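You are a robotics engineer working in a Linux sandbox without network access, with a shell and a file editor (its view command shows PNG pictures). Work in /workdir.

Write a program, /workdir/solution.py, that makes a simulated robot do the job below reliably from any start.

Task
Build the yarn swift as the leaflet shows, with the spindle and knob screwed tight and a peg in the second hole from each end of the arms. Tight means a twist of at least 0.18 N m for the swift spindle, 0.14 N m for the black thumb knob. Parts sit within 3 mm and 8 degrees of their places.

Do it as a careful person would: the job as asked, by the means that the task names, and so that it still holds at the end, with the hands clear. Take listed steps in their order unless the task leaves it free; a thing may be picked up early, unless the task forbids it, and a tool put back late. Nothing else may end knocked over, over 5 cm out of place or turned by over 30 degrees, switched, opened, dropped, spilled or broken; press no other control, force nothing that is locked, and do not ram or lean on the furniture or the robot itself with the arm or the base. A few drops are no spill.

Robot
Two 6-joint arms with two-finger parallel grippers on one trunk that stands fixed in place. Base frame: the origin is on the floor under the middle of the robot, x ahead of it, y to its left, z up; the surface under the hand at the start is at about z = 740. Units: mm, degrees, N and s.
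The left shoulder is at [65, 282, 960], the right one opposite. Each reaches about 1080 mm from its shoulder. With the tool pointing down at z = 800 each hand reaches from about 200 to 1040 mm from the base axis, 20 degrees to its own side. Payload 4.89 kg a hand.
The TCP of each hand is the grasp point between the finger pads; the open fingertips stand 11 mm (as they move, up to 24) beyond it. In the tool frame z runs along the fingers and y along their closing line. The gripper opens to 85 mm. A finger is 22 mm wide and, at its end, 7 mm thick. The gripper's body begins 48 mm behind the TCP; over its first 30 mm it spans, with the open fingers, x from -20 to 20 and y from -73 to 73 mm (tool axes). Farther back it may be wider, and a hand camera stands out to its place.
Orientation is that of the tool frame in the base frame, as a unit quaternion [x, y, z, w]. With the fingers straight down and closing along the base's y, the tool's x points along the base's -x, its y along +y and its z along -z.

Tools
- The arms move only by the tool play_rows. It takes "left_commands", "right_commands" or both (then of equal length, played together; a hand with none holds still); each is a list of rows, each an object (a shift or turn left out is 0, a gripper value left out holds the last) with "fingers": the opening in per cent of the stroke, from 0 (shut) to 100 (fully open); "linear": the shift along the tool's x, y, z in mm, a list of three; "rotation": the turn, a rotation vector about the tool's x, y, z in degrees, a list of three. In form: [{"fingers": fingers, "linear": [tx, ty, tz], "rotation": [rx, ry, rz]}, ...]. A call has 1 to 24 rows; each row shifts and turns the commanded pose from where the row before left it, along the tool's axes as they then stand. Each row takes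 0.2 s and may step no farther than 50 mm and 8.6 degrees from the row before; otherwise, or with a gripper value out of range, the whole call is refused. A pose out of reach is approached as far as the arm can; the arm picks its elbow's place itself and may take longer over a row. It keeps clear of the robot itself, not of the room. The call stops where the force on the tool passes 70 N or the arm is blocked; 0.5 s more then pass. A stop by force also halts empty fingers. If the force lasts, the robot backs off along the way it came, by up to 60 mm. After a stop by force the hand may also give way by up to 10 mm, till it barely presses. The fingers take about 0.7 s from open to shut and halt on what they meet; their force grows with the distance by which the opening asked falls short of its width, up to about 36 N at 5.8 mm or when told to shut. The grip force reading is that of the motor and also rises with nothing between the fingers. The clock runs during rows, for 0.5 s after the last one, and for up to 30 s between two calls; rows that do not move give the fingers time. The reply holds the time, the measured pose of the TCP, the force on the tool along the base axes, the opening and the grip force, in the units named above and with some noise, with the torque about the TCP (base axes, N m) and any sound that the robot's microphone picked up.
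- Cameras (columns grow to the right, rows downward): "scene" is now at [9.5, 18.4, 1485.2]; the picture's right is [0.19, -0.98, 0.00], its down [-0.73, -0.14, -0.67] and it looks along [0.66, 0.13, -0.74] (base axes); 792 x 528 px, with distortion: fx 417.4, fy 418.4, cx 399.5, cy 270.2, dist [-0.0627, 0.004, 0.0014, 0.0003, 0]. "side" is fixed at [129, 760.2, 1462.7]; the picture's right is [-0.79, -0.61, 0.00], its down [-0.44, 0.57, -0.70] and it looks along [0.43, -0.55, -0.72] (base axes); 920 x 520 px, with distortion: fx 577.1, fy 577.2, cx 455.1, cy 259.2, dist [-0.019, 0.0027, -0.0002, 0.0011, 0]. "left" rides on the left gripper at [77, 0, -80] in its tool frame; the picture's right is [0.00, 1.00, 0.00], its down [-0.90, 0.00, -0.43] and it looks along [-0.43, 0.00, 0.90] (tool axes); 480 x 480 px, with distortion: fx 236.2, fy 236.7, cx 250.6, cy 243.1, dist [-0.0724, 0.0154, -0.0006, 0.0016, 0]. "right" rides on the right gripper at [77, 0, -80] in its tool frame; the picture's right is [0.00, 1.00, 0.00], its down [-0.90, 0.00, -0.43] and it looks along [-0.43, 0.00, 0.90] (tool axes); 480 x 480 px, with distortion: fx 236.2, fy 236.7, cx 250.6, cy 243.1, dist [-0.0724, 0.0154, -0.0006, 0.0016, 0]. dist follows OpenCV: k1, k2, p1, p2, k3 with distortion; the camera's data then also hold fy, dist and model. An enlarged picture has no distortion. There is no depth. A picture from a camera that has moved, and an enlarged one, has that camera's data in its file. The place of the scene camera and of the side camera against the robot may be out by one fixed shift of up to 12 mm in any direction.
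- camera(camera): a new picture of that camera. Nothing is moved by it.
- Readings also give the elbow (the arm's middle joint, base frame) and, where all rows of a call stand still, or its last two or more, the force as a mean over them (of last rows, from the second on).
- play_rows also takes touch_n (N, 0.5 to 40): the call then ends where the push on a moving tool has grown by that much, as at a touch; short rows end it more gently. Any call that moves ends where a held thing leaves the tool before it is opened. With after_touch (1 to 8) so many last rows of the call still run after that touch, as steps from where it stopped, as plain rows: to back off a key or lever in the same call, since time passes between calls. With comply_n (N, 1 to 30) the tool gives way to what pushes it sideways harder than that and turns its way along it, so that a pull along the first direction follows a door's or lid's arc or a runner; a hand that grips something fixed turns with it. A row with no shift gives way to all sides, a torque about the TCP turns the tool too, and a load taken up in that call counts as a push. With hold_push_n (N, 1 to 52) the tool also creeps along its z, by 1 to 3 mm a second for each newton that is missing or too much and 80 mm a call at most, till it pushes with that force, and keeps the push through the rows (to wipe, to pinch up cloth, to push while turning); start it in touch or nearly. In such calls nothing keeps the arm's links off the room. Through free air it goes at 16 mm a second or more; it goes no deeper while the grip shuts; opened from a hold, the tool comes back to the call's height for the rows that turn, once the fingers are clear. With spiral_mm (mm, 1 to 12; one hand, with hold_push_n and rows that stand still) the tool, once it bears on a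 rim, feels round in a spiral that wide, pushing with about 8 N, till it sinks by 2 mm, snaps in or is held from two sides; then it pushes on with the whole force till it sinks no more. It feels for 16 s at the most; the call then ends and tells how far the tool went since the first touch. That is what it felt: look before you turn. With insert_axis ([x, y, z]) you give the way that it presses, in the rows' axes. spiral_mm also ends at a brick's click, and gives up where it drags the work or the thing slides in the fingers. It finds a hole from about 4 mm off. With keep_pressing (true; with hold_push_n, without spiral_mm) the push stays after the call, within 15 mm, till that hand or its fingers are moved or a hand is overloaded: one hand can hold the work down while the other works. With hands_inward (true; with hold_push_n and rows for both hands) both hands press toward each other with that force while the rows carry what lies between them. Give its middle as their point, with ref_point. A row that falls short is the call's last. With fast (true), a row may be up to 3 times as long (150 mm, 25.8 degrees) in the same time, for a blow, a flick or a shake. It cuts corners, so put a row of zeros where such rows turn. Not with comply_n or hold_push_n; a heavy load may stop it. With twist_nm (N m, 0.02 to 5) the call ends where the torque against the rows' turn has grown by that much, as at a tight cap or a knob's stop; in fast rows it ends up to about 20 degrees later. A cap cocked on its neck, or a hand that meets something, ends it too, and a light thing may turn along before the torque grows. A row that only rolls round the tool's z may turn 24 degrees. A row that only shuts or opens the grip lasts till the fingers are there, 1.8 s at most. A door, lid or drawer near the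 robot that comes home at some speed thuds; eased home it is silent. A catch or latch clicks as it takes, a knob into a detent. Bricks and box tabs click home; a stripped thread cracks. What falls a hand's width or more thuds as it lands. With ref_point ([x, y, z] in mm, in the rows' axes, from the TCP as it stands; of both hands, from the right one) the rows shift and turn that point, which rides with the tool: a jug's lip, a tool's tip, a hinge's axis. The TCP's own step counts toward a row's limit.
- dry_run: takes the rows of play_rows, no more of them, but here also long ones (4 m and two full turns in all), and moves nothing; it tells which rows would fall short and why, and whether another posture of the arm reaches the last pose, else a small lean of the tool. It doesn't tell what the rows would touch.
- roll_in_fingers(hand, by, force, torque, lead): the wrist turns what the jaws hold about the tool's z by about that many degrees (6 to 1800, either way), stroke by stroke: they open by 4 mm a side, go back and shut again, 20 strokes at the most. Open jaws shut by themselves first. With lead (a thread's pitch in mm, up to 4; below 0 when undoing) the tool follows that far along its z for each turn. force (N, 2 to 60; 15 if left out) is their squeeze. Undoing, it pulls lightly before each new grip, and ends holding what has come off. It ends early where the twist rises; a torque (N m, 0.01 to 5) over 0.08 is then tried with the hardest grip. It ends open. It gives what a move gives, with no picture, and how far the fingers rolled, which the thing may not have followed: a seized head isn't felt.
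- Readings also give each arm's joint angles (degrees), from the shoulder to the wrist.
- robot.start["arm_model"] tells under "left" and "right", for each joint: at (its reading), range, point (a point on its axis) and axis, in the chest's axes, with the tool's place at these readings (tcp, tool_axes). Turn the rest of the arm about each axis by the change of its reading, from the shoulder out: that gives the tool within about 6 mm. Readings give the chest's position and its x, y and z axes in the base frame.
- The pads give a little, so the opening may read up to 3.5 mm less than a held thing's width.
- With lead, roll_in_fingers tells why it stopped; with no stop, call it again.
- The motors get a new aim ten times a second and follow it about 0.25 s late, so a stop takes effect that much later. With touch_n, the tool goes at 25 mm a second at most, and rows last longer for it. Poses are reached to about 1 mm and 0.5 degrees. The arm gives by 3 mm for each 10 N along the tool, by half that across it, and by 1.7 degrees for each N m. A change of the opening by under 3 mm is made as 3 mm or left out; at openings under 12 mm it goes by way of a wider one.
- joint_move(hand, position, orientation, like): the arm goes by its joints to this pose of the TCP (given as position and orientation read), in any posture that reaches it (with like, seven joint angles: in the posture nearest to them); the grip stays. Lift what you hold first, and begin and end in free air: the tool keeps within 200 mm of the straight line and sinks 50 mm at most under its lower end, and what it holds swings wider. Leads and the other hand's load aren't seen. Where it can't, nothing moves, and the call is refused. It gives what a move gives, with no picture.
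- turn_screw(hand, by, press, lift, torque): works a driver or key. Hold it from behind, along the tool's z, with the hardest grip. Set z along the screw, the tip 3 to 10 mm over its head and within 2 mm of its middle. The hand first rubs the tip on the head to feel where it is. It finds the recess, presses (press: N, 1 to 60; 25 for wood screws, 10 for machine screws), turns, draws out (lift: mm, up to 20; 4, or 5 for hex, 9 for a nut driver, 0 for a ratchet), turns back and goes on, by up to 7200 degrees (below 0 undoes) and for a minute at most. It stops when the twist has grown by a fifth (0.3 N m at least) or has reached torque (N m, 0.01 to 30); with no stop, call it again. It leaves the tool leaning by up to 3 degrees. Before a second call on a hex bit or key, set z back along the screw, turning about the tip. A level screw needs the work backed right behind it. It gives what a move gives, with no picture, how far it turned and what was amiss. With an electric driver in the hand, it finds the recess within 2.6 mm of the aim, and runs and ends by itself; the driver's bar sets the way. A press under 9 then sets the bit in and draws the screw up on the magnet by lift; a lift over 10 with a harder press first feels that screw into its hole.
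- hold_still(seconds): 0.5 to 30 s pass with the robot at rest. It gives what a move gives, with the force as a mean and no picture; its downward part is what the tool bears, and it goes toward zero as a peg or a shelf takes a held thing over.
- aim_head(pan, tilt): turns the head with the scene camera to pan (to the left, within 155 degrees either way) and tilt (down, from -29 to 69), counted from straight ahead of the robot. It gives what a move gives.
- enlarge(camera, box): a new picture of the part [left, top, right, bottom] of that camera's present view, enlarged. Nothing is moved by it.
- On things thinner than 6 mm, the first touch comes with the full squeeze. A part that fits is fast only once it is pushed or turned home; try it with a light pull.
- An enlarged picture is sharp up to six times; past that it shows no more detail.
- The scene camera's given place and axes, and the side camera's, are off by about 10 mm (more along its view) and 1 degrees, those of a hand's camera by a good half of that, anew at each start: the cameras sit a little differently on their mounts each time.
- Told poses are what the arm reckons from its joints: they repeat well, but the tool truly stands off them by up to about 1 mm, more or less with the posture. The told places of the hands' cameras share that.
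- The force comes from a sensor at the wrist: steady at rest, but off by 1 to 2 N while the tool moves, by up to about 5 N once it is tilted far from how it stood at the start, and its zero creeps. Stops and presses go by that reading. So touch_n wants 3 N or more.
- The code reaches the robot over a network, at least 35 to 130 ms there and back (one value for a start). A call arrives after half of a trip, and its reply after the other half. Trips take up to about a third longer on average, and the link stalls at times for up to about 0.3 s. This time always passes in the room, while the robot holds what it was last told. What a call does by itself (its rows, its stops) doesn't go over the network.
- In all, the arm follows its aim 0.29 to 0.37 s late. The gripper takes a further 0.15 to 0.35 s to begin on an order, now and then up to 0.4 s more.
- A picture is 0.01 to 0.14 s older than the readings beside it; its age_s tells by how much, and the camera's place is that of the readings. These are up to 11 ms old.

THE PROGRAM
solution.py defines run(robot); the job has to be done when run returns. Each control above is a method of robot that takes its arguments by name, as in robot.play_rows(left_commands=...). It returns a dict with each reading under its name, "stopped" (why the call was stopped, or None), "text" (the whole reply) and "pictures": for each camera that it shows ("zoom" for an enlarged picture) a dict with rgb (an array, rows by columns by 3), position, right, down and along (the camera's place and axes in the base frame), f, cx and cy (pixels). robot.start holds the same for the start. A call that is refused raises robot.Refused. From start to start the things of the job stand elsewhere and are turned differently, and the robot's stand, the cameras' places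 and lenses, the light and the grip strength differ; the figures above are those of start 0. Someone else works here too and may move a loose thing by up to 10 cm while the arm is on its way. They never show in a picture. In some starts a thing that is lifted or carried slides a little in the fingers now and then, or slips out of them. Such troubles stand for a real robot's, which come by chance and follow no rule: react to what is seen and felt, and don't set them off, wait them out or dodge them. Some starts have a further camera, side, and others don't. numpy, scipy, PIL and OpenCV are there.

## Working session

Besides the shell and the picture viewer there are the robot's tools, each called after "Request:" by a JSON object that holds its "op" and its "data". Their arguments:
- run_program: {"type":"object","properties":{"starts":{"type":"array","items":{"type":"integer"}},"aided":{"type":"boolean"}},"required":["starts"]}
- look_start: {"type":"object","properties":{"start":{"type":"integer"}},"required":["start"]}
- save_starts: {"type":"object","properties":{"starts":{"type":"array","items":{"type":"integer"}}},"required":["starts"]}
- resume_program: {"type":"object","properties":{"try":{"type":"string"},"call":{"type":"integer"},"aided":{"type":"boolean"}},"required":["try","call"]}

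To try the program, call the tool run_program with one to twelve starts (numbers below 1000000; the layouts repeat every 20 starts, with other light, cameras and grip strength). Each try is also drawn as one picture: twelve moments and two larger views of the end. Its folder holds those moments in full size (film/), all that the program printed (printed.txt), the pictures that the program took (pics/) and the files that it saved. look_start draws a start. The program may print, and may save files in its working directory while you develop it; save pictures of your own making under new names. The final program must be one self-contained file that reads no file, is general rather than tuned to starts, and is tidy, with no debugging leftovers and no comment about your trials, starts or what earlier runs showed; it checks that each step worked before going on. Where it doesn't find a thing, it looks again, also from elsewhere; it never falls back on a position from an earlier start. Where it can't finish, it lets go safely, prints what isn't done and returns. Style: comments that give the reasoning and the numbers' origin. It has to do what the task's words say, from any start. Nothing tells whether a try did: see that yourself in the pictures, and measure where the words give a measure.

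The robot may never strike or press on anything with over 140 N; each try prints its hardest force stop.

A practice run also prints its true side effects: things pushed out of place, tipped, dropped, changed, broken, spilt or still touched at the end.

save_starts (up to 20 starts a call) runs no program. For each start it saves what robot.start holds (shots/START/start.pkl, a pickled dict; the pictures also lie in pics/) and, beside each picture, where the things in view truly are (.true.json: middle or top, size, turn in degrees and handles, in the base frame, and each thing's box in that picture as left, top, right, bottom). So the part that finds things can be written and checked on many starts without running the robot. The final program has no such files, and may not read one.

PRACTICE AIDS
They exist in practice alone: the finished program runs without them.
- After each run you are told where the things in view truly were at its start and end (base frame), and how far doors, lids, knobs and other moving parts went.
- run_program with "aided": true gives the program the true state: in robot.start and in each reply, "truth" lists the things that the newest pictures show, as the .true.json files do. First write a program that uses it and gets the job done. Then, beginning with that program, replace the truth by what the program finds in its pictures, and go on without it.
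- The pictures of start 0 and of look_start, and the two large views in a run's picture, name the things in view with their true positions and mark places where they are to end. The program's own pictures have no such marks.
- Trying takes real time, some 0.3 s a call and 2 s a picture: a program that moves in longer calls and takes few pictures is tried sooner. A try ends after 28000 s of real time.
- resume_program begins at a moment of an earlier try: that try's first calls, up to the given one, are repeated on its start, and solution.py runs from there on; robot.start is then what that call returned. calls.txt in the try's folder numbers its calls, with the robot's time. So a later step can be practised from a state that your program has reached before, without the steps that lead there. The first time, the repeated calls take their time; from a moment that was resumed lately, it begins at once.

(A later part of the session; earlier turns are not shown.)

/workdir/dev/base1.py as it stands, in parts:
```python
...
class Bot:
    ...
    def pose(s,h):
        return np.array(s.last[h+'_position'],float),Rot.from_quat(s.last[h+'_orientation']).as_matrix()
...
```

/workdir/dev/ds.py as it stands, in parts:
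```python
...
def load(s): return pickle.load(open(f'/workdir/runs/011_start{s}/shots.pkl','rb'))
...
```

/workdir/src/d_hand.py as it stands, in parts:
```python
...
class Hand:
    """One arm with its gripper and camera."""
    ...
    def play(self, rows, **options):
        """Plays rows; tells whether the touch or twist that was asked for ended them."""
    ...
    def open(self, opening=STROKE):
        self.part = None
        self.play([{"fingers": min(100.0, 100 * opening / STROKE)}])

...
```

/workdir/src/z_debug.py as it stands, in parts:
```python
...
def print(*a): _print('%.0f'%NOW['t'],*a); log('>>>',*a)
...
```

View /workdir/runs/014_start4/film.png

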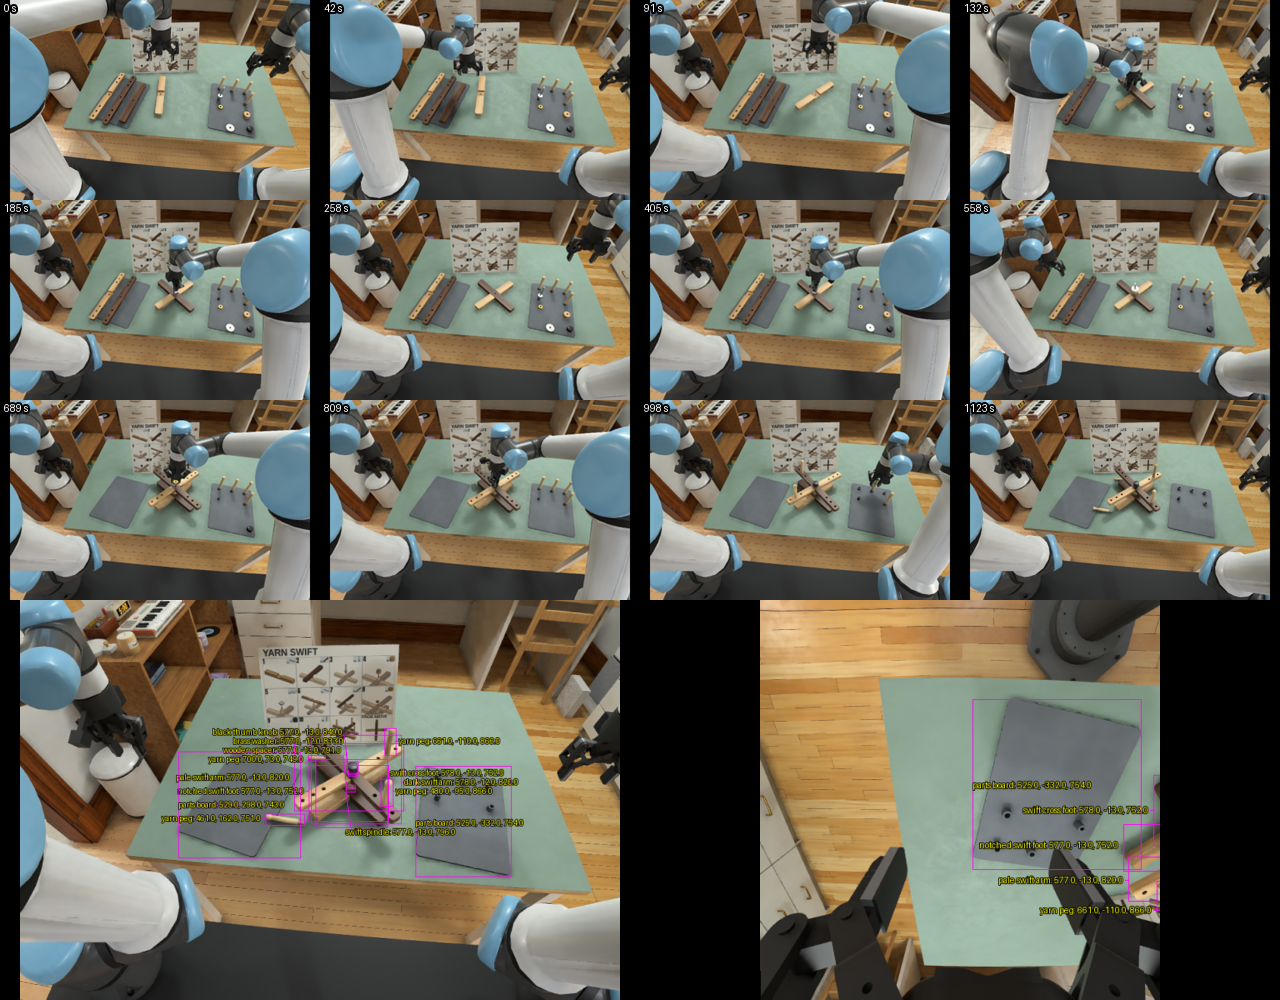

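```bash
cd /workdir && for s in 4 5; do echo == $s; sed -n '/done: screw on the knob/,$p' runs/014_start$s/log.txt | grep -v 'spot' | cut -c1-175 | head -90; done
```

```text
== 4
 872.5 c603 >>> done: screw on the knob
 873.9 c605   fit#103 check dark arm q 0.62 [578.8  -9.5 811. ] tilt 0.0 yaw 39.6 d [ 0.4 -0.6  0. ] | ERR [-0.2  0.5  0. ] tilt 0 dyaw -0.4
 875.0 c607   fit#104 check pale arm q 0.60 [578.2  -9.6 811. ] tilt 0.0 yaw -50.5 d [-0.6 -0.2  0. ] | ERR [0.2 0.4 0. ] tilt 0 dyaw 0.5
 883.0 c614   fit#105 inspect peg q 0.89 [ 651.  -276.8  748.3] tilt 0.0 yaw 0.0 d [0.  0.8 1.3] | ERR [0.  0.2 1.3] tilt 0
 883.0 c614   grasp peg [ 651.  -276.8  747. ] tilt 0.0 yaw 0.0 tool yaw -0 lean 0 open 33.5 clear 9.1
 886.1 c617   fit#106 pick peg q 0.86 [ 652.4 -276.7  747. ] tilt 0.0 yaw 0.0 d [1.3 0.2 0. ] | ERR [1.4 0.3 0. ] tilt 0
 892.7 c621        r {'touch_n': 6}  p [ 651.8 -276.6  823.4] yaw 0.1 F [ 0.5  0.7 -1.6] Tz 0.01 w 33.6
 894.4 c622        r {'touch_n': 6}  p [ 652.4 -276.7  816.5] yaw 0.1 F [-0.2  0.8 -1.3] Tz 0.00 w 33.6
 895.9 c623   shut w 15.5 [ 652.5 -276.7  816.5]
 903.5 c628   fit#107 measure_grip peg q 0.57 [539.3  87.9 851.5] tilt 2.1 yaw -0.6 d [-2.7 -0.8  0.4] | ERR [-0.3  0.3  0.4] tilt 2
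 903.5 c628   held [ 3.  -0.8 69.1] axis [-1.6  1.5]
 903.5 c629   fit#108 check pale arm q 0.59 [578.2  -9.5 811. ] tilt 0.0 yaw -50.6 d [0.  0.1 0. ] | ERR [0.2 0.5 0. ] tilt 0 dyaw 0.4
 909.3 c633        r {'touch_n': 3.0}  p [497.2  88.  893. ] yaw 0.1 F [ 0.3  1.  -0.3] Tz 0.00 w 15.5
 910.4 c634        r {'touch_n': 3.0} STOP p [498.3  88.5 890.2] yaw 0.1 F [-0.3  1.8 -0.6] Tz -0.01 w 15.5
 910.4 c634 >>> the peg stopped 8 mm short; trying again
 913.8 c637   fit#109 measure_grip peg q 0.63 [542.2  89.1 852.3] tilt 1.4 yaw -0.5 d [-0.3 -0.5  1.2] | ERR [-2.1  0.   2.2] tilt 1
 913.8 c637   held [ 3.3 -1.3 67.9] axis [-0.   1.7]
 913.8 c638   fit#110 check pale arm q 0.54 [578.9  -9.8 811. ] tilt 0.0 yaw -50.3 d [ 0.7 -0.3  0. ] | ERR [-0.1  0.2  0. ] tilt 0 dyaw -0.3
 920.8 c643        r {'touch_n': 3.0}  p [499.9  88.2 890.9] yaw -0.5 F [-0.6  1.7 -0.5] Tz -0.01 w 15.5
 922.0 c644        r {'touch_n': 3.0} STOP p [500.7  88.7 889.3] yaw 0.1 F [-0.6  1.9  0.4] Tz 0.00 w 15.5
 922.0 c644 >>> the peg stopped 8 mm short; trying again
 925.6 c647   fit#111 measure_grip peg q 0.63 [541.8  89.1 851.6] tilt 0.4 yaw -0.5 d [-0.6  0.4  0.6] | ERR [-2.   0.7  2.6] tilt 1
 925.6 c647   held [ 3.8 -0.9 67.3] axis [-0.3  1.4]
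 925.6 c648   fit#112 check pale arm q 0.56 [578.8  -9.8 811. ] tilt 0.0 yaw -50.4 d [-0.1  0.1  0. ] | ERR [-0.2  0.2  0. ] tilt 0 dyaw 0.6
 932.5 c653        r {'touch_n': 3.0}  p [498.9  88.3 890.1] yaw 0.2 F [ 0.   0.7 -1.4] Tz 0.00 w 15.5
 933.6 c654        r {'touch_n': 3.0}  p [498.6  88.6 884.3] yaw 0.2 F [ 0.1  0.6 -1.8] Tz -0.01 w 15.5
 935.0 c655        r {'touch_n': 3.0}  p [498.8  88.3 881.5] yaw -0.3 F [ 0.   0.7 -1.1] Tz -0.01 w 15.5
 938.8 c659   fit#113 peg_is_in peg q 0.70 [496.7  88.9 815.5] tilt 0.2 yaw -0.0 d [-0.5  0.1  2.5] | ERR [-0.2  0.1  2.5] tilt 0
 946.8 c666   fit#114 inspect peg q 0.87 [ 626.3 -424.9  748.4] tilt 0.0 yaw 0.0 d [0.  1.1 1.4] | ERR [0.3 0.1 1.4] tilt 0
 946.8 c666   grasp peg [ 626.3 -424.9  747. ] tilt 0.0 yaw 0.0 tool yaw -0 lean 0 open 33.5 clear 9.1
 949.8 c669   fit#115 pick peg q 0.85 [ 627.7 -424.6  747. ] tilt 0.0 yaw 0.0 d [1.4 0.3 0. ] | ERR [1.7 0.4 0. ] tilt 0
 956.1 c673        r {'touch_n': 6}  p [ 627.1 -424.9  823.3] yaw -0.2 F [ 0.6  0.8 -0.3] Tz 0.02 w 34.0
 957.8 c674        r {'touch_n': 6}  p [ 627.2 -424.   817.2] yaw -0.2 F [ 0.3  0.4 -0.9] Tz 0.01 w 34.0
 959.4 c675   shut w 15.5 [ 627.2 -424.1  817.2]
 967.1 c680   fit#116 measure_grip peg q 0.51 [720.3  72.5 852.8] tilt 0.1 yaw 0.0 d [-2.8  1.2  1.5] | ERR [-0.8  0.5  1.8] tilt 0
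 967.1 c680   held [ 2.1  0.2 68.7] axis [-0.1  0.2]
 967.1 c681   fit#117 check dark arm q 0.47 [579.6 -10.5 811. ] tilt 0.0 yaw 40.1 d [ 0.8 -0.7  0. ] | ERR [ 0.6 -0.5  0. ] tilt 0 dyaw 0.1
 974.0 c686        r {'touch_n': 3.0}  p [679.4  70.9 891.9] yaw -0.1 F [ 0.5  0.7 -1. ] Tz 0.01 w 15.5
 975.5 c687        r {'touch_n': 3.0}  p [679.5  71.2 885.5] yaw -0.2 F [ 0.5  0.5 -1.4] Tz 0.00 w 15.5
 977.0 c688        r {'touch_n': 3.0}  p [678.9  72.2 883.3] yaw 0.3 F [-0.3  0.3 -0.7] Tz 0.01 w 15.5
 980.9 c692   fit#118 peg_is_in peg q 0.85 [677.8  72.6 815.8] tilt 0.1 yaw 0.0 d [0.3 0.6 2.8] | ERR [-1.2  0.7  2.8] tilt 0
 989.2 c699   fit#119 inspect peg q 0.88 [ 638.5 -350.9  748.5] tilt 0.0 yaw 0.0 d [-0.2  0.8  1.5] | ERR [-0.5  0.1  1.5] tilt 0
 989.2 c699   grasp peg [ 638.5 -350.9  747. ] tilt 0.0 yaw 0.0 tool yaw -0 lean 0 open 33.5 clear 40.1
 992.4 c702   fit#120 pick peg q 0.86 [ 639.7 -350.8  747. ] tilt 0.0 yaw 0.0 d [1.2 0.  0. ] | ERR [0.7 0.2 0. ] tilt 0
 998.1 c705        r {'touch_n': 6}  p [ 639.8 -350.3  822.8] yaw 0.3 F [ 0.  1. -1.] Tz 0.01 w 33.2
 999.6 c706        r {'touch_n': 6}  p [ 640.  -350.4  816.9] yaw -0.1 F [-0.2  0.7 -1.1] Tz 0.02 w 33.2
1001.1 c707   shut w 15.5 [ 640.  -350.4  817. ]
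1005.3 c710   fit#121 measure_grip peg q 0.62 [523.9 -92.2 842.4] tilt 0.3 yaw 0.0 d [-2.4  0.7 -7.3] | ERR [-1.3  0.   3.4] tilt 0
1005.3 c710   held [ 2.6  0.1 77.3] axis [0.2 0.1]
1005.3 c711   fit#122 check dark arm q 0.49 [579.2  -9.2 811. ] tilt 0.0 yaw 39.5 d [-0.4  1.3  0. ] | ERR [ 0.2 -0.2  0. ] tilt 0 dyaw 0.5
1010.4 c714        r {'touch_n': 3.0}  p [483.2 -91.3 900.9] yaw -0.1 F [-0.9  0.4 -0.2] Tz 0.00 w 14.7
1011.4 c715        r {'touch_n': 3.0} STOP p [484.1 -91.4 899.7] yaw -0.1 F [-0.1  0.4 -1.9] Tz 0.00 w 14.7
1011.4 c715 >>> the peg stopped 9 mm short; trying again
1013.5 c716   TEXT ['heard: thud']
1014.6 c718   fit#123 measure_grip peg q 0.62 [523.6 -90.2 850.2] tilt 1.7 yaw -0.0 d [-1.8 -0.  -0.9] | ERR [-1.8 -0.1  2.2] tilt 2
1014.6 c718   held [ 4.4  0.1 78.2] axis [-1.4  0.1]
1014.6 c719   fit#124 check dark arm q 0.50 [576.8 -12.4 811. ] tilt 0.0 yaw 39.4 d [-2.4 -3.2  0. ] | ERR [-0.2 -0.4  0. ] tilt 0 dyaw 0.4
1021.5 c724        r {'touch_n': 3.0}  p [479.7 -93.8 901. ] yaw -0.2 F [ 0.1  0.8 -1.3] Tz 0.01 w 14.7
1022.6 c725        r {'touch_n': 3.0}  p [480.6 -93.7 895.8] yaw 0.3 F [ 0.1  0.4 -1.6] Tz 0.02 w 14.7
1024.1 c726        r {'touch_n': 3.0}  p [480.9 -93.8 891.7] yaw -0.2 F [-0.4  0.9 -1.5] Tz -0.01 w 14.7
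1028.0 c730   fit#125 peg_is_in peg q 0.88 [478.2 -93.6 815.9] tilt 0.1 yaw -0.0 d [ 0.4 -0.   2.9] | ERR [-0.7  0.5  2.9] tilt 0
1035.5 c737   fit#126 inspect peg q 0.87 [ 547.3 -411.9  748.3] tilt 0.0 yaw 0.0 d [-0.1  0.7  1.3] | ERR [0.3 0.1 1.3] tilt 0
1035.5 c737   grasp peg [ 547.3 -411.9  747. ] tilt 0.0 yaw 0.0 tool yaw -0 lean 0 open 33.5 clear 177.0
1038.6 c740   fit#127 pick peg q 0.85 [ 548.6 -411.7  747. ] tilt 0.0 yaw 0.0 d [1.3 0.2 0. ] | ERR [1.6 0.3 0. ] tilt 0
1043.2 c742        r {'touch_n': 6}  p [ 548.8 -411.8  822.8] yaw -0.0 F [ 0.1  1.2 -1.5] Tz -0.01 w 34.0
1044.6 c743        r {'touch_n': 6}  p [ 548.9 -411.8  817.3] yaw -0.0 F [ 0.5  1.2 -1.2] Tz 0.01 w 34.0
1046.1 c744   shut w 15.5 [ 548.9 -411.8  817.3]
1052.3 c748   fit#128 measure_grip peg q 0.61 [ 701.  -111.3  852.6] tilt 0.7 yaw -0.0 d [-2.5 -0.6  1.7] | ERR [-1.   0.3  1.6] tilt 1
1052.3 c748   held [ 2.8 -0.4 68.6] axis [-0.1  0.9]
1052.3 c749   fit#129 check pale arm q 0.46 [577.2 -12.7 811. ] tilt 0.0 yaw -50.1 d [ 0.3 -0.4  0. ] | ERR [ 0.2 -0.7  0. ] tilt 0 dyaw -0.1
1057.2 c752        r {'touch_n': 3.0}  p [ 661.6 -111.3  891.7] yaw -0.0 F [ 0.   1.1 -1.6] Tz 0.01 w 15.5
1058.3 c753        r {'touch_n': 3.0}  p [ 662.6 -111.6  886.1] yaw 0.0 F [-1.2  2.5 -0.8] Tz 0.00 w 15.5
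1060.0 c754        r {'touch_n': 3.0}  p [ 662.1 -111.3  881.8] yaw -0.0 F [ 0.1  1.2 -1.3] Tz 0.01 w 15.5
1064.0 c758   fit#130 peg_is_in peg q 0.89 [ 659.9 -110.1  815. ] tilt 0.2 yaw -0.0 d [0.6 0.8 2. ] | ERR [-0.9  0.   2. ] tilt 0
1066.2 c760   fit#131 peg_is_in peg q 0.14 [491.1  88.9 812.5] tilt 0.9 yaw -0.0 d [-3.9  3.5 -0.5] | ERR [ 30.  -73.9 114.5] tilt 85
1068.1 c762   fit#132 peg_is_in peg q 0.17 [672.3  67.3 812.2] tilt 2.1 yaw 0.0 d [-3.9 -1.1 -0.8] | ERR [-29.1  -4.2 116.2] tilt 89
1070.3 c764   fit#133 peg_is_in peg q 0.88 [479.  -94.7 815.8] tilt 0.2 yaw 0.0 d [ 0.8 -0.8  2.8] | ERR [-0.9  0.2  2.8] tilt 0
1072.2 c766   fit#134 peg_is_in peg q 0.88 [ 660.1 -110.1  815.2] tilt 0.1 yaw 0.0 d [0.8 0.7 2.2] | ERR [-0.8 -0.1  2.2] tilt 0
1080.8 c774   fit#135 inspect peg q 0.04 [481.7 -71.9 746.2] tilt 0.0 yaw 0.0 d [10.  -9.1 -0.8] | ERR [  1.7  23.1 -66.8] tilt 0
1083.5 c778   fit#136 inspect peg q 0.07 [486.  -87.2 748.4] tilt 0.0 yaw 0.0 d [9.2 0.6 1.4] | ERR [  6.    7.8 -64.6] tilt 0
1097.5 c791   fit#137 inspect peg q 0.02 [692.3  43.  747.2] tilt 0.0 yaw 0.0 d [0.6 3.8 0.2] | ERR [ -7.7 -30.   51.2] tilt 89
1106.9 c798   fit#138 inspect peg q 0.17 [ 485.2 -100.6  747.3] tilt 0.0 yaw 0.0 d [ 4.1 -5.5  0.3] | ERR [  5.2  -5.6 -65.7] tilt 0
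1115.8 c806   fit#139 inspect peg q 0.03 [ 474.  -137.3  746.4] tilt 0.0 yaw 0.0 d [ 2.   3.6 -0.6] | ERR [ -6.  -42.3 -66.6] tilt 0
1120.4 c811   fit#140 inspect peg q 0.22 [ 484.6 -119.8  747.8] tilt 0.0 yaw 0.0 d [ 9.  -4.3  0.8] | ERR [  4.6 -24.8 -65.2] tilt 0
1120.4 c811 >>> stopped, because the peg is nowhere to be seen
1120.4 c811 >>> not done: set the four pegs
1123.4 c812 real 2729.100641965866
== 5
1137.6 c725 >>> done: screw on the knob
1139.4 c727   fit#117 check dark arm q 0.66 [565.2 132.1 811. ] tilt 0.0 yaw 125.4 d [-0.8 -1.4  0. ] | ERR [ 1.2 -0.9  0. ] tilt 0 dyaw 0.4
1140.7 c729   fit#118 check pale arm q 0.30 [566.9 130.1 811. ] tilt 0.0 yaw 37.1 d [ 1.7 -1.9  0. ] | ERR [ 2.9 -2.9  0. ] tilt 0 dyaw 2.1
1142.5 c731   fit#119 check pale arm q 0.63 [565.6 132.7 811. ] tilt 0.0 yaw 35.4 d [0.4 0.7 0. ] | ERR [ 1.6 -0.3  0. ] tilt 0 dyaw 0.4
1151.4 c738   fit#120 inspect peg q 0.85 [704.7 -96.6 747.5] tilt 0.0 yaw 0.0 d [-0.4  0.4  0.5] | ERR [ 0.7 -0.6  0.5] tilt 0
1151.4 c738   grasp peg [704.7 -96.6 747. ] tilt 0.0 yaw 0.0 tool yaw -0 lean 0 open 33.5 clear 9.1
1155.6 c741   fit#121 pick peg q 0.92 [705.1 -96.2 747. ] tilt 0.0 yaw 0.0 d [0.4 0.4 0. ] | ERR [ 1.1 -0.2  0. ] tilt 0
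1160.4 c743        r {'touch_n': 6}  p [705.7 -95.6 823.1] yaw 0.5 F [-0.1  0.6 -0.1] Tz 0.02 w 33.2
1162.2 c744        r {'touch_n': 6}  p [704.5 -96.7 817.4] yaw -0.2 F [-0.4  0.9 -0.4] Tz 0.02 w 33.2
1163.8 c745   shut w 15.6 [704.5 -96.7 817.4]
1171.3 c750   fit#122 measure_grip peg q 0.60 [535.5 236.5 851.8] tilt 0.2 yaw -0.1 d [-1.7 -0.8  0.6] | ERR [ 0.5 -0.3  0.8] tilt 0
1171.3 c750   held [ 1.1 -0.3 69.8] axis [-0.4  0.1]
1171.3 c751   fit#123 check dark arm q 0.65 [565.3 132.4 811. ] tilt 0.0 yaw 125.3 d [-0.3 -0.4  0. ] | ERR [ 1.3 -0.6  0. ] tilt 0 dyaw 0.3
1178.9 c756        r {'touch_n': 3.0}  p [491.7 237.8 893.2] yaw 0.1 F [-0.2  1.2  0.3] Tz 0.02 w 15.6
1180.3 c757        r {'touch_n': 3.0} STOP p [492.2 236.7 889.7] yaw 0.1 F [-0.2  0.5  0.1] Tz 0.01 w 15.6
1180.3 c757 >>> the peg stopped 6 mm short; trying again
1183.9 c760   fit#124 measure_grip peg q 0.63 [534.6 236.6 851.3] tilt 1.3 yaw -0.2 d [-1.8  0.3  0.6] | ERR [-0.2 -0.5  1.2] tilt 2
1183.9 c760   held [ 3.  -0.  69.2] axis [-1.4 -0.1]
1183.9 c761   fit#125 check dark arm q 0.64 [565.7 132.5 811. ] tilt 0.0 yaw 125.7 d [0.4 0.2 0. ] | ERR [ 0.7 -0.5  0. ] tilt 0 dyaw -0.3
1191.5 c766        r {'touch_n': 3.0}  p [491.3 237.  892.3] yaw -0.1 F [-0.1  0.8  0.4] Tz 0.03 w 15.6
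1192.9 c767        r {'touch_n': 3.0} STOP p [492.2 237.5 890.2] yaw 0.5 F [-0.5  1.   0.8] Tz 0.01 w 15.6
1192.9 c767 >>> the peg stopped 7 mm short; trying again
1196.5 c770   fit#126 measure_grip peg q 0.64 [536.3 236.2 851.2] tilt 0.2 yaw 0.1 d [0.1 0.3 0. ] | ERR [-0.8 -0.   1.2] tilt 0
1196.5 c770   held [ 2.9  0.2 69.2] axis [-1.5 -0.2]
1196.5 c771   fit#127 check dark arm q 0.64 [565.9 132.7 811. ] tilt 0.0 yaw 125.4 d [0.2 0.1 0. ] | ERR [ 0.9 -0.3  0. ] tilt 0 dyaw 0.4
1203.1 c775        r {'touch_n': 3.0}  p [490.9 237.  892.1] yaw 0.0 F [-0.2  1.  -0.3] Tz 0.01 w 15.6
1204.3 c776        r {'touch_n': 3.0}  p [490.7 237.  886.8] yaw 0.0 F [-0.2  0.9 -0.4] Tz 0.03 w 15.6
1206.1 c777        r {'touch_n': 3.0}  p [490.8 237.1 883. ] yaw 0.0 F [-0.2  0.9  0.2] Tz 0.02 w 15.6
1210.4 c781   fit#128 peg_is_in peg q 0.90 [490.5 237.  815.4] tilt 0.2 yaw -0.0 d [-1.2 -0.   2.4] | ERR [ 0.3 -0.   2.4] tilt 0
1220.2 c788   fit#129 inspect peg q 0.85 [ 710.6 -171.2  747.9] tilt 0.0 yaw 0.0 d [-0.6  0.6  0.9] | ERR [ 0.6 -0.2  0.9] tilt 0
1220.2 c788   grasp peg [ 710.6 -171.2  747. ] tilt 0.0 yaw 0.0 tool yaw -0 lean 0 open 33.5 clear 9.1
1224.3 c791   fit#130 pick peg q 0.92 [ 711.2 -171.2  747. ] tilt 0.0 yaw 0.0 d [0.5 0.  0. ] | ERR [ 1.2 -0.2  0. ] tilt 0
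1229.2 c793        r {'touch_n': 6}  p [ 712.  -171.5  822.8] yaw -0.1 F [-0.1  0.3  0.4] Tz 0.03 w 33.6
1230.8 c794        r {'touch_n': 6}  p [ 711.  -170.6  817.6] yaw -0.1 F [0.2 1.  0. ] Tz 0.02 w 33.6
1232.2 c795   shut w 15.6 [ 711.1 -170.6  817.6]
1237.3 c798   fit#131 measure_grip peg q 0.58 [712.5 200.9 848.3] tilt 1.6 yaw -0.0 d [-1.2 -0.8 -0.7] | ERR [ 1.4 -0.9 -0.7] tilt 1
1237.3 c798   held [ 1.2 -1.4 71.3] axis [-1.   1.3]
1237.3 c799   fit#132 check pale arm q 0.54 [566.2 132.7 811. ] tilt 0.0 yaw 35.5 d [0.3 0.1 0. ] | ERR [ 1.2 -0.3  0. ] tilt 0 dyaw 0.5
1244.9 c804        r {'touch_n': 3.0}  p [670.5 206.6 894.4] yaw -0.0 F [-0.8  0.6  0.1] Tz 0.02 w 15.6
1246.1 c805        r {'touch_n': 3.0}  p [670.3 206.6 888.6] yaw -0.1 F [-0.1  0.2 -0.4] Tz 0.02 w 15.6
1247.7 c806        r {'touch_n': 3.0}  p [670.9 206.8 885.1] yaw -0.1 F [-0.9  0.4 -0.3] Tz 0.02 w 15.6
1252.1 c810   fit#133 peg_is_in peg q 0.85 [671.4 207.2 814. ] tilt 0.3 yaw 0.0 d [1.  0.2 1. ] | ERR [ 1.2 -0.6  1. ] tilt 0
1261.0 c817   fit#134 inspect peg q 0.83 [ 717.  -246.   747.2] tilt 0.0 yaw 0.0 d [-0.   0.7  0.2] | ERR [ 1.  -0.   0.2] tilt 0
1261.0 c817   grasp peg [ 717. -246.  747.] tilt 0.0 yaw 0.0 tool yaw -0 lean 0 open 33.5 clear 40.1
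1264.2 c820   fit#135 pick peg q 0.94 [ 717.1 -246.1  747. ] tilt 0.0 yaw 0.0 d [ 0.1 -0.1  0. ] | ERR [ 1.1 -0.1  0. ] tilt 0
1271.1 c824        r {'touch_n': 6}  p [ 717.2 -246.7  823.4] yaw -0.0 F [0.2 0.6 0.4] Tz 0.02 w 34.0
1272.9 c825        r {'touch_n': 6}  p [ 717.3 -246.7  817. ] yaw -0.0 F [-0.4  0.3 -0.1] Tz 0.02 w 34.0
1274.3 c826   shut w 15.6 [ 717.3 -246.6  817.1]
1279.4 c829   fit#136 measure_grip peg q 0.59 [504.8  57.9 853.7] tilt 1.4 yaw 0.0 d [-1.9  0.2  0.8] | ERR [ 0.4 -0.3  0.7] tilt 1
1279.4 c829   held [ 2.3  1.2 69.3] axis [-0.7 -1.7]
1279.4 c830   fit#137 check pale arm q 0.43 [565.8 133.  811. ] tilt 0.0 yaw 35.1 d [-0.4  0.3  0. ] | ERR [ 0.8 -1.   0. ] tilt 0 dyaw 0.1
1287.2 c835        r {'touch_n': 3.0}  p [462.4  60.  893.3] yaw 0.0 F [-0.3  0.7 -0.1] Tz 0.02 w 15.6
1288.4 c836        r {'touch_n': 3.0}  p [462.3  60.  886.6] yaw 0.0 F [-0.6  0.   0.2] Tz 0.03 w 15.6
1290.0 c837        r {'touch_n': 3.0}  p [463.2  60.1 883. ] yaw 0.0 F [-0.5  0.7 -0.2] Tz 0.02 w 15.6
1294.2 c841   fit#138 peg_is_in peg q 0.80 [461.9  59.1 814.9] tilt 0.2 yaw -0.0 d [ 0.8 -0.3  1.9] | ERR [0.1 0.1 1.9] tilt 0
1303.2 c848   fit#139 inspect peg q 0.89 [ 637.2 -252.4  747.5] tilt 0.0 yaw 0.0 d [-0.8  1.   0.5] | ERR [ 1.2 -0.4  0.5] tilt 0
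1303.2 c848   grasp peg [ 637.2 -252.4  747. ] tilt 0.0 yaw 0.0 tool yaw -0 lean 0 open 33.5 clear 155.8
1306.8 c851   fit#140 pick peg q 0.90 [ 637.7 -252.5  747. ] tilt 0.0 yaw 0.0 d [ 0.5 -0.2  0. ] | ERR [ 1.7 -0.5  0. ] tilt 0
1314.6 c855        r {'touch_n': 6}  p [ 636.8 -253.1  822.6] yaw 0.0 F [0.2 0.5 0. ] Tz 0.02 w 33.2
1316.2 c856        r {'touch_n': 6}  p [ 637.8 -252.3  817.1] yaw 0.0 F [-0.6  0.6 -0.2] Tz 0.04 w 33.2
1317.8 c857   shut w 15.6 [ 637.8 -252.3  817.1]
1323.7 c861   fit#141 measure_grip peg q 0.55 [685.4  28.3 845.2] tilt 1.4 yaw -0.0 d [ 1.4 -0.  -5.5] | ERR [ 2.4 -1.4 -5.8] tilt 1
1323.7 c861   held [-1.6 -0.4 75.6] axis [ 1.3 -0.7]
1323.7 c862   fit#142 check dark arm q 0.50 [566.2 133.1 811. ] tilt 0.0 yaw 126.0 d [0.4 0.1 0. ] | ERR [ 1.2 -0.9  0. ] tilt 0 dyaw 0.0
1331.3 c867        r {'touch_n': 3.0}  p [641.1  31.2 898.8] yaw -0.0 F [-0.6  0.1 -0.2] Tz 0.03 w 15.6
1332.6 c868        r {'touch_n': 3.0}  p [641.5  31.2 892.9] yaw -0.0 F [-0.4  0.   0.4] Tz 0.03 w 15.6
1334.2 c869        r {'touch_n': 3.0}  p [641.6  30.5 890. ] yaw -0.0 F [-0.1 -0.1  2.3] Tz 0.03 w 15.6
1338.6 c872   TEXT ['heard: thud, thud']
1338.6 c873   fit#143 peg_is_in peg q 0.06 [641.6  29.6 813. ] tilt 1.1 yaw 0.0 d [ 0.  0. -0.] | ERR [-103.1  -56.3  117. ] tilt 89
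1338.6 c873 >>> the peg does not stand in its hole; starting this step again
1359.8 c891   fit#144 inspect peg q 0.10 [586.1  98.2 747.1] tilt 0.0 yaw 0.0 d [3.7 1.5 0.1] | ERR [147.1  -9.8 -65.9] tilt 0
1367.8 c898   fit#145 inspect peg q 0.14 [437.3 157.  745.9] tilt 0.0 yaw 0.0 d [-0.2 -8.  -1.1] | ERR [ -1.7  49.  -67.1] tilt 0
1370.8 c902   fit#146 inspect peg q 0.05 [442.2 132.  747.9] tilt 0.0 yaw 0.0 d [ 2.2 -6.8  0.9] | ERR [  3.2  24.  -65.1] tilt 0
1378.5 c909   fit#147 inspect peg q 0.11 [439.6 108.4 747.9] tilt 0.0 yaw 0.0 d [2.8 0.4 0.9] | ERR [  0.6   0.4 -65.1] tilt 0
1383.8 c914   fit#148 inspect peg q 0.02 [696.1 103.9 746.3] tilt 0.0 yaw 0.0 d [ 4.6 10.  -0.7] | ERR [-48.9  18.9  50.3] tilt 89
1387.9 c918   fit#149 inspect peg q 0.02 [533.  294.1 747.7] tilt 0.0 yaw 0.0 d [8.2 3.5 0.7] | ERR [ 94.  186.1 -65.3] tilt 0
1387.9 c918 >>> stopped, because the peg is nowhere to be seen
1387.9 c918 >>> not done: set the four pegs
1393.3 c919 real 4320.422410488129
```

```bash
cd /workdir && sed -n '712,720p' runs/014_start4/calls.txt | cut -c1-300; ls runs/014_start4/pics | wc -l; ls runs/014_start4/pics | tail -30 | tr '\n' ' '; ls runs/014_start4/film; sed -n '/done: screw on the knob/,$p' runs/014_start0/log.txt | grep -v 'spot' | cut -c1-175 | head -50; grep -h 'TEXT\|STOPPED' runs/014_start*/log.txt | cut -c1-250 | head -30
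```

```text
712 1006.8 s play_rows
713 1007.7 s play_rows
714 1010.4 s play_rows
715 1011.4 s play_rows
716 1013.5 s play_rows
717 1014.6 s play_rows
718 1014.7 s enlarge
719 1014.9 s camera
720 1016.1 s play_rows
372
834_zoom.json 834_zoom.png 836_zoom.json 836_zoom.png 839_right.json 839_right.png 842_right.json 842_right.png 845_right.json 845_right.png 847_zoom.json 847_zoom.png 849_zoom.json 849_zoom.png 852_right.json 852_right.png 854_zoom.json 854_zoom.png 856_zoom.json 856_zoom.png 860_right.json 860_right.png 862_zoom.json 862_zoom.png 865_zoom.json 865_zoom.png 867_zoom.json 867_zoom.png 870_zoom.json 870_zoom.png 00_0s.png
01_42s.png
02_91s.png
03_132s.png
04_185s.png
05_258s.png
06_405s.png
07_558s.png
08_689s.png
09_809s.png
10_998s.png
11_1123s.png
 791.6 c495 >>> done: screw on the knob
 793.1 c497   fit#75 check dark arm q 0.64 [651.1 123.4 811. ] tilt 0.0 yaw 131.1 d [ 0.2 -0.1  0. ] | ERR [0.1 0.4 0. ] tilt 0 dyaw 0.1
 794.3 c499   fit#76 check pale arm q 0.61 [651.3 123.5 811. ] tilt 0.0 yaw 41.1 d [0.2 0.1 0. ] | ERR [ 0.3 -0.5  0. ] tilt 0 dyaw 0.1
 803.3 c506   fit#77 inspect peg q 0.88 [ 807.  -172.5  749. ] tilt 0.0 yaw 0.0 d [0.  0.4 2. ] | ERR [-0.   0.5  2. ] tilt 0
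 803.3 c506   grasp peg [ 807.  -172.5  747. ] tilt 0.0 yaw 0.0 tool yaw -0 lean 0 open 33.5 clear 9.1
 807.6 c509   fit#78 pick peg q 0.88 [ 808.5 -172.6  747. ] tilt 0.0 yaw 0.0 d [ 1.6 -0.1  0. ] | ERR [1.5 0.4 0. ] tilt 0
 812.3 c511        r {'touch_n': 6}  p [ 808.6 -173.   822.5] yaw 0.1 F [-0.1 -0.7  0.8] Tz 0.00 w 33.9
 813.8 c512        r {'touch_n': 6}  p [ 808.4 -172.2  817.5] yaw 0.1 F [-0.2 -1.1  0.9] Tz 0.00 w 33.9
 815.1 c513   shut w 15.7 [ 808.4 -172.3  817.5]
 822.8 c518   fit#79 measure_grip peg q 0.58 [610.1 219.8 852.7] tilt 1.1 yaw -0.0 d [-2.6 -0.1  1.5] | ERR [-0.3  0.6  1.7] tilt 1
 822.8 c518   held [ 2.9 -0.1 69. ] axis [-1.   0.6]
 822.8 c519   fit#80 check dark arm q 0.60 [651.4 123.5 811. ] tilt 0.0 yaw 131.1 d [0.1 0.  0. ] | ERR [0.4 0.5 0. ] tilt 0 dyaw 0.1
 829.9 c524        r {'touch_n': 3.0}  p [568.8 219.  892.6] yaw -0.0 F [-0.5 -0.5  1.6] Tz 0.01 w 15.7
 831.1 c525        r {'touch_n': 3.0} STOP p [568.8 219.4 890.5] yaw -0.0 F [-0.2 -0.9  0.2] Tz -0.01 w 15.7
 831.1 c525 >>> the peg stopped 8 mm short; trying again
 834.6 c528   fit#81 measure_grip peg q 0.59 [611.8 220.6 851.4] tilt 0.3 yaw -0.0 d [-0.4  0.1  0.2] | ERR [-1.5  0.7  1.4] tilt 0
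 834.6 c528   held [ 3.3  0.1 68.8] axis [-0.8  0.6]
 834.6 c529   fit#82 check dark arm q 0.59 [651.9 123.3 811. ] tilt 0.0 yaw 131.0 d [ 0.5 -0.2  0. ] | ERR [-0.1  0.3  0. ] tilt 0 dyaw 0.0
 841.7 c534        r {'touch_n': 3.0}  p [569.8 219.8 891.7] yaw -0.0 F [-0.3  0.   2. ] Tz 0.00 w 15.7
 842.8 c535        r {'touch_n': 3.0}  p [571.3 218.9 886.2] yaw -0.0 F [-0.1 -1.1  0.9] Tz 0.00 w 15.7
 844.3 c536        r {'touch_n': 3.0}  p [570.3 218.8 882.6] yaw -0.0 F [-0.2 -0.5  1.2] Tz 0.00 w 15.7
 848.3 c540   fit#83 peg_is_in peg q 0.86 [566.6 219.8 815.9] tilt 0.3 yaw -0.0 d [-1.3 -0.1  2.9] | ERR [-1.1  0.9  2.9] tilt 0
 858.3 c547   fit#84 inspect peg q 0.84 [802.6 -97.4 748.7] tilt 0.0 yaw 0.0 d [0.7 0.4 1.7] | ERR [-0.4  0.6  1.7] tilt 0
 858.3 c547   grasp peg [802.6 -97.4 747. ] tilt 0.0 yaw 0.0 tool yaw -0 lean 0 open 33.5 clear 28.6
 861.6 c550   fit#85 pick peg q 0.88 [803.6 -97.2 747. ] tilt 0.0 yaw 0.0 d [1.  0.2 0. ] | ERR [0.6 0.8 0. ] tilt 0
 868.2 c554        r {'touch_n': 6}  p [803.4 -97.6 824.4] yaw 0.0 F [ 0.1 -1.   1.6] Tz 0.00 w 33.6
 869.9 c555        r {'touch_n': 6}  p [803.4 -97.4 816.8] yaw 0.0 F [ 0.2 -0.9  1. ] Tz 0.01 w 33.6
 871.4 c556   shut w 16.0 [803.1 -96.8 817.2]
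 877.4 c560   fit#86 measure_grip peg q 0.60 [793.6 104.8 849.8] tilt 1.9 yaw -0.0 d [-2.  -0.3  1. ] | ERR [-0.4  0.3  0.8] tilt 2
 877.4 c560   held [ 1.7 -1.1 69.2] axis [-1.4  1.8]
 877.4 c561   fit#87 check pale arm q 0.61 [651.4 123.4 811. ] tilt 0.0 yaw 40.9 d [-0.5  0.1  0. ] | ERR [-0.6  0.4  0. ] tilt 0 dyaw -0.1
 883.5 c565 >>> the right arm cannot reach its pose; starting this step again
 891.0 c569        r {'touch_n': 5} STOP p [803.6 -98.8 831. ] yaw -0.0 F [ 0.  -0.8  1.5] Tz 0.01 w 16.0
 903.3 c580   fit#88 inspect peg q 0.84 [802.6 -97.4 748.8] tilt 0.0 yaw 0.0 d [ 0.1 -0.   1.8] | ERR [-0.4  0.6  1.8] tilt 0
 903.3 c580   grasp peg [802.6 -97.4 747. ] tilt 0.0 yaw 0.0 tool yaw -0 lean 0 open 33.5 clear 28.6
 906.8 c583   fit#89 pick peg q 0.87 [803.9 -97.6 747. ] tilt 0.0 yaw 0.0 d [ 1.3 -0.2  0. ] | ERR [0.9 0.4 0. ] tilt 0
 912.4 c586        r {'touch_n': 6}  p [803.5 -98.1 822.5] yaw 0.1 F [ 0.5 -0.3  1.1] Tz 0.00 w 33.9
 913.9 c587        r {'touch_n': 6}  p [804.4 -97.2 816.8] yaw 0.1 F [ 0.  -0.8  1.6] Tz 0.00 w 33.9
 915.4 c588   shut w 15.7 [804.4 -97.2 816.8]
 920.6 c592   fit#90 measure_grip peg q 0.55 [796.6 101.5 847.7] tilt 1.6 yaw 0.0 d [ 0.3 -0.5 -2.6] | ERR [ 0.8  0.8 -3.3] tilt 1
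 920.6 c592   held [ 0.4 -0.7 72.4] axis [0.5 1.5]
 920.6 c593   fit#91 check pale arm q 0.61 [651.4 123.6 811. ] tilt 0.0 yaw 40.8 d [-0.   0.2  0. ] | ERR [-0.6  0.6  0. ] tilt 0 dyaw -0.2
 926.0 c597 >>> the right arm cannot reach its pose; starting this step again
 933.0 c601        r {'touch_n': 5}  p [804.9 -98.7 827.9] yaw 0.1 F [ 0.5 -0.9  0.9] Tz 0.02 w 15.7
 936.3 c602        r {'touch_n': 4}  p [805.2 -98.6 816.6] yaw 0.1 F [-0.4 -0.9  4.4] Tz -0.01 w 15.7
 948.7 c613   fit#92 inspect peg q 0.61 [802.8 -96.6 747.2] tilt 0.0 yaw 0.0 d [0.3 1.  0.2] | ERR [-0.2  1.4  0.2] tilt 0
 948.7 c613   grasp peg [802.8 -96.6 747. ] tilt 0.0 yaw 0.0 tool yaw -0 lean 0 open 33.5 clear 28.0
 951.6 c616   fit#93 pick peg q 0.87 [804.1 -97.3 747. ] tilt 0.0 yaw 0.0 d [ 1.4 -0.7  0. ] | ERR [1.1 0.7 0. ] tilt 0
 958.1 c620        r {'touch_n': 6}  p [803.6 -97.3 823.5] yaw -0.1 F [ 0.4 -0.7  1.5] Tz 0.00 w 33.9
 959.8 c621        r {'touch_n': 6}  p [804.2 -97.2 816.9] yaw -0.1 F [ 0.1 -0.9  1.3] Tz -0.01 w 33.9
 607.8 c437   STOPPED stopped in row 3 (left hand): the held thing left the tool; the commanded pose is now the measured one
1013.5 c716   TEXT ['heard: thud']
1338.6 c872   TEXT ['heard: thud, thud']
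```

```bash
cd /workdir && python3 -c "
import pickle
d=pickle.load(open('shots/0/start.pkl','rb'))
import pprint
pprint.pprint(d['arm_model'],width=200,compact=True)
print([k for k in d])
"; sed -n '557,567p' runs/014_start0/calls.txt; ls runs/014_start0
```

```text
{'left': {'at': [-2.13, 7.58, 0.0, 91.96, 99.5, 89.96, -1.96],
          'axis': [[0.0, 0.0, -1.0], [-0.0372, 0.9993, 0.0], [0.0, 0.0, 0.0], [-0.0372, 0.9993, 0.0], [0.0372, -0.9993, 0.0], [0.9993, 0.0372, -0.0007], [0.0007, 0.0008, 1.0]],
          'point': [[60.0, 420.0, 0.0], [65.1, 282.1, 0.0], [65.1, 282.1, 0.0], [116.3, 415.1, 421.3], [502.6, 429.5, 356.3], [507.3, 302.5, 356.3], [607.2, 306.2, 256.2]],
          'range': [[-170.0, 170.0], [-95.0, 112.0], [0.0, 0.0], [2.0, 164.0], [-66.0, 273.0], [-170.0, 170.0], [-175.0, 175.0]],
          'slides': [False, False, False, False, False, False, False],
          'tcp': [607.1, 306.1, 114.2],
          'tool_axes': [[-1.0, -0.003, 0.0007], [-0.003, 1.0, -0.0008], [-0.0007, -0.0008, -1.0]]},
 'right': {'at': [10.39, 2.98, 0.0, 104.43, 107.5, 90.05, 10.34],
           'axis': [[0.0, 0.0, 1.0], [-0.1804, 0.9836, 0.0], [0.0, 0.0, 0.0], [-0.1804, 0.9836, 0.0], [0.1804, -0.9836, 0.0], [-0.9836, -0.1804, -0.0016], [0.0017, -0.0006, -1.0]],
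           'point': [[60.0, -420.0, 0.0], [35.1, -284.3, 0.0], [35.1, -284.3, 0.0], [80.4, -409.1, 424.4], [448.4, -341.7, 307.2], [425.4, -216.7, 307.2], [524.0, -198.8, 207.3]],
           'range': [[-170.0, 170.0], [-95.0, 112.0], [0.0, 0.0], [2.0, 164.0], [-66.0, 273.0], [-170.0, 170.0], [-175.0, 175.0]],
           'slides': [False, False, False, False, False, False, False],
           'tcp': [524.2, -198.8, 65.3],
           'tool_axes': [[-1.0, -0.0009, -0.0017], [-0.0009, 1.0, -0.0006], [0.0017, -0.0006, -1.0]]}}
['stopped', 'text', 't', 'left_position', 'left_orientation', 'left_contact_force', 'left_torque', 'left_width', 'left_grip_force', 'left_joint angles', 'left_elbow', 'right_position', 'right_orientation', 'right_contact_force', 'right_torque', 'right_width', 'right_grip_force', 'right_joint angles', 'right_elbow', 'chest position', 'chest axes', 'head pan, tilt', 'pictures', 'arm_model']
557 872.9 s play_rows
558 874.2 s play_rows
559 877.4 s play_rows
560 877.5 s enlarge
561 877.8 s camera
562 879.1 s play_rows
563 880.4 s play_rows
564 882.4 s play_rows
565 883.5 s play_rows
566 885.0 s play_rows
567 887.8 s play_rows
calls.txt
film
film.png
fits.pkl
log.txt
pics
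printed.txt
solution.py
```

View /workdir/runs/014_start0/film.png

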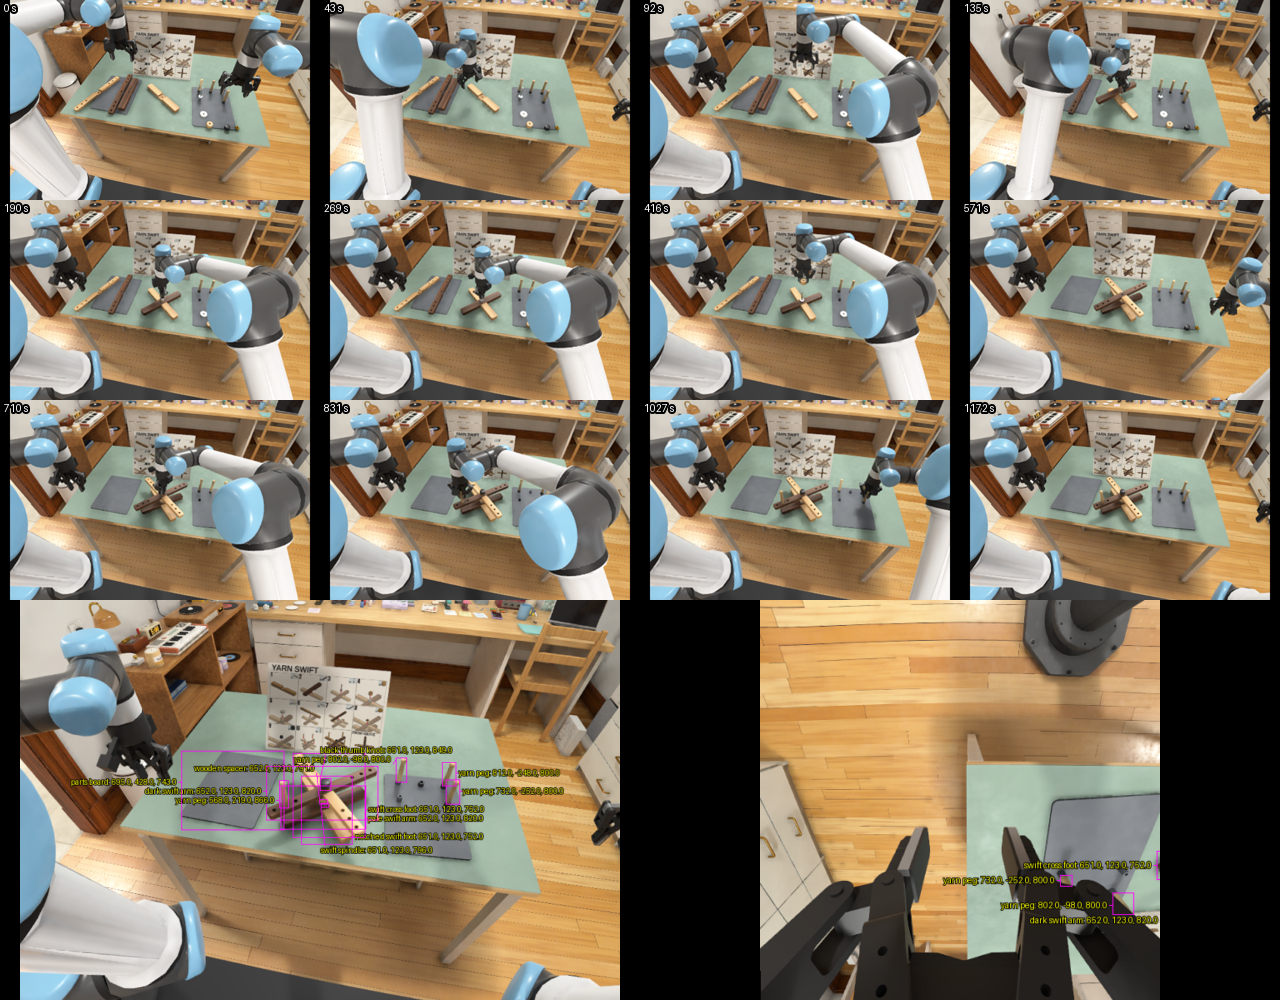

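```bash
cd /workdir
cat > xb.sh <<'E'
cd /workdir/src; cat a_head.py b_parts.py c_vision.py d_hand.py e_bench.py f_job.py ../dev/xlib.py ../dev/$1.py > ../solution.py; python3 -m py_compile ../solution.py
E
cat > dev/xlib.py <<'E'

np.set_printoptions(precision=1,suppress=True,linewidth=200)
LOG=open('log.txt','w')
def log(*a): print(*a,file=LOG,flush=True)
class Rec:
    def __init__(s,r): s.r=r; s.start=r.start; s.Refused=r.Refused; s.t=0; s.T=[]
    def __getattr__(s,n):
        def f(**k):
            r=getattr(s.r,n)(**k); s.t=r.get('t',s.t)
            if r.get('truth'): s.T=r['truth']
            for l in r['text'].split('\n'):
                if l.startswith('heard'): log('   ',s.t,l)
            if r.get('stopped'): log('   ',s.t,'STOPPED',r['stopped'][:150])
            s.last=r
            return r
        return f
def show(robot,box=None):
    if box: robot.enlarge(camera='scene',box=box)
    else: robot.camera(camera='scene')
    log('   T',' | '.join('%s %s y%d t%d'%(t['name'].replace('swift ','')[:6],[int(c) for c in t['centre']],t['yaw'],t['tilt']) for t in robot.T if any(k in t['name'] for k in ('peg','arm','notched','washer'))))
def st(h,tag=''): log('%.1f'%h.robot.t,tag,h.pose.p,'F',h.force,'T',np.round(h.torque,2).tolist(),'w',h.width)
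E
cat > dev/x1.py <<'E'
def run(robot):
    robot=Rec(robot); h=Hand(robot,'right'); st(h); show(robot)
    h.play([{'linear':[0,0,1.]}]*3+[{}]*3); st(h)
    for k in range(11):
        h.play([{'linear':[0,0,1.]}]+[{}]*3); st(h,'down')
        if k%2==0: show(robot)
    for k in range(16):
        h.play([{'linear':[0,0,-1.]}]+[{}]*3); st(h,'up')
        if k%2==1: show(robot)
E
sh xb.sh x1
```

```text
(no output)
```

Request:
{"op": "resume_program", "data": {"try": "014_start4", "call": 713, "aided": true}}

```text
start 4: the program ran to its end; ended at 1052 s after 45 calls; force stops 0; side effects: swift peg1 is still touched; picture: runs/015_start4/film.png
truly, at the start (base frame, mm): notched swift foot middle [577.0, 71.0, 752.0], turned -180.0 degrees; swift cross foot middle [508.0, 221.0, 758.0], turned -15.0 degrees; wooden spacer middle [471.0, -400.0, 757.0], turned 170.0 degrees; nylon bearing ring middle [390.0, -301.0, 750.0], turned 23.0 degrees; brass washer middle [517.0, -267.0, 750.0], turned 63.0 degrees; pale swift arm middle [549.0, 375.0, 755.0], turned -15.0 degrees; dark swift arm middle [529.0, 298.0, 755.0], turned -15.0 degrees; yarn peg middle [651.0, -277.0, 800.0], turned -99.0 degrees; yarn peg middle [639.0, -351.0, 800.0], turned -99.0 degrees; yarn peg middle [626.0, -425.0, 800.0], turned -99.0 degrees; yarn peg middle [547.0, -412.0, 800.0], turned -99.0 degrees; swift spindle middle [572.0, -264.0, 801.0], turned -99.0 degrees; black thumb knob middle [389.0, -401.0, 756.0], turned -137.0 degrees; parts board middle [525.0, -332.0, 754.0], turned -99.0 degrees; leaflet middle [865.0, 72.0, 873.0], turned -83.0 degrees; parts board middle [529.0, 298.0, 743.0], turned -105.0 degrees
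truly, at the end (base frame, mm): notched swift foot middle [578.0, -9.0, 752.0], turned 134.0 degrees; swift cross foot middle [579.0, -9.0, 752.0], turned 44.0 degrees; wooden spacer middle [578.0, -9.0, 791.0], turned 159.0 degrees; nylon bearing ring middle [578.0, -9.0, 806.0], turned 19.0 degrees; brass washer middle [579.0, -9.0, 833.0], turned 55.0 degrees; pale swift arm middle [579.0, -9.0, 820.0], turned -52.0 degrees; dark swift arm middle [579.0, -9.0, 820.0], turned 39.0 degrees; yarn peg middle [442.0, 101.0, 749.0], turned 21.0 degrees; yarn peg middle [483.0, -91.0, 886.0], turned -105.0 degrees; yarn peg middle [702.0, 22.0, 749.0], turned -49.0 degrees; yarn peg middle [547.0, -412.0, 800.0], turned -99.0 degrees; swift spindle middle [578.0, -9.0, 796.0], turned 107.0 degrees; black thumb knob middle [578.0, -9.0, 849.0], turned -27.0 degrees; parts board middle [525.0, -332.0, 754.0], turned -99.0 degrees; parts board middle [529.0, 298.0, 743.0], turned -105.0 degrees; leaflet middle [865.0, 72.0, 873.0], turned -83.0 degrees
```

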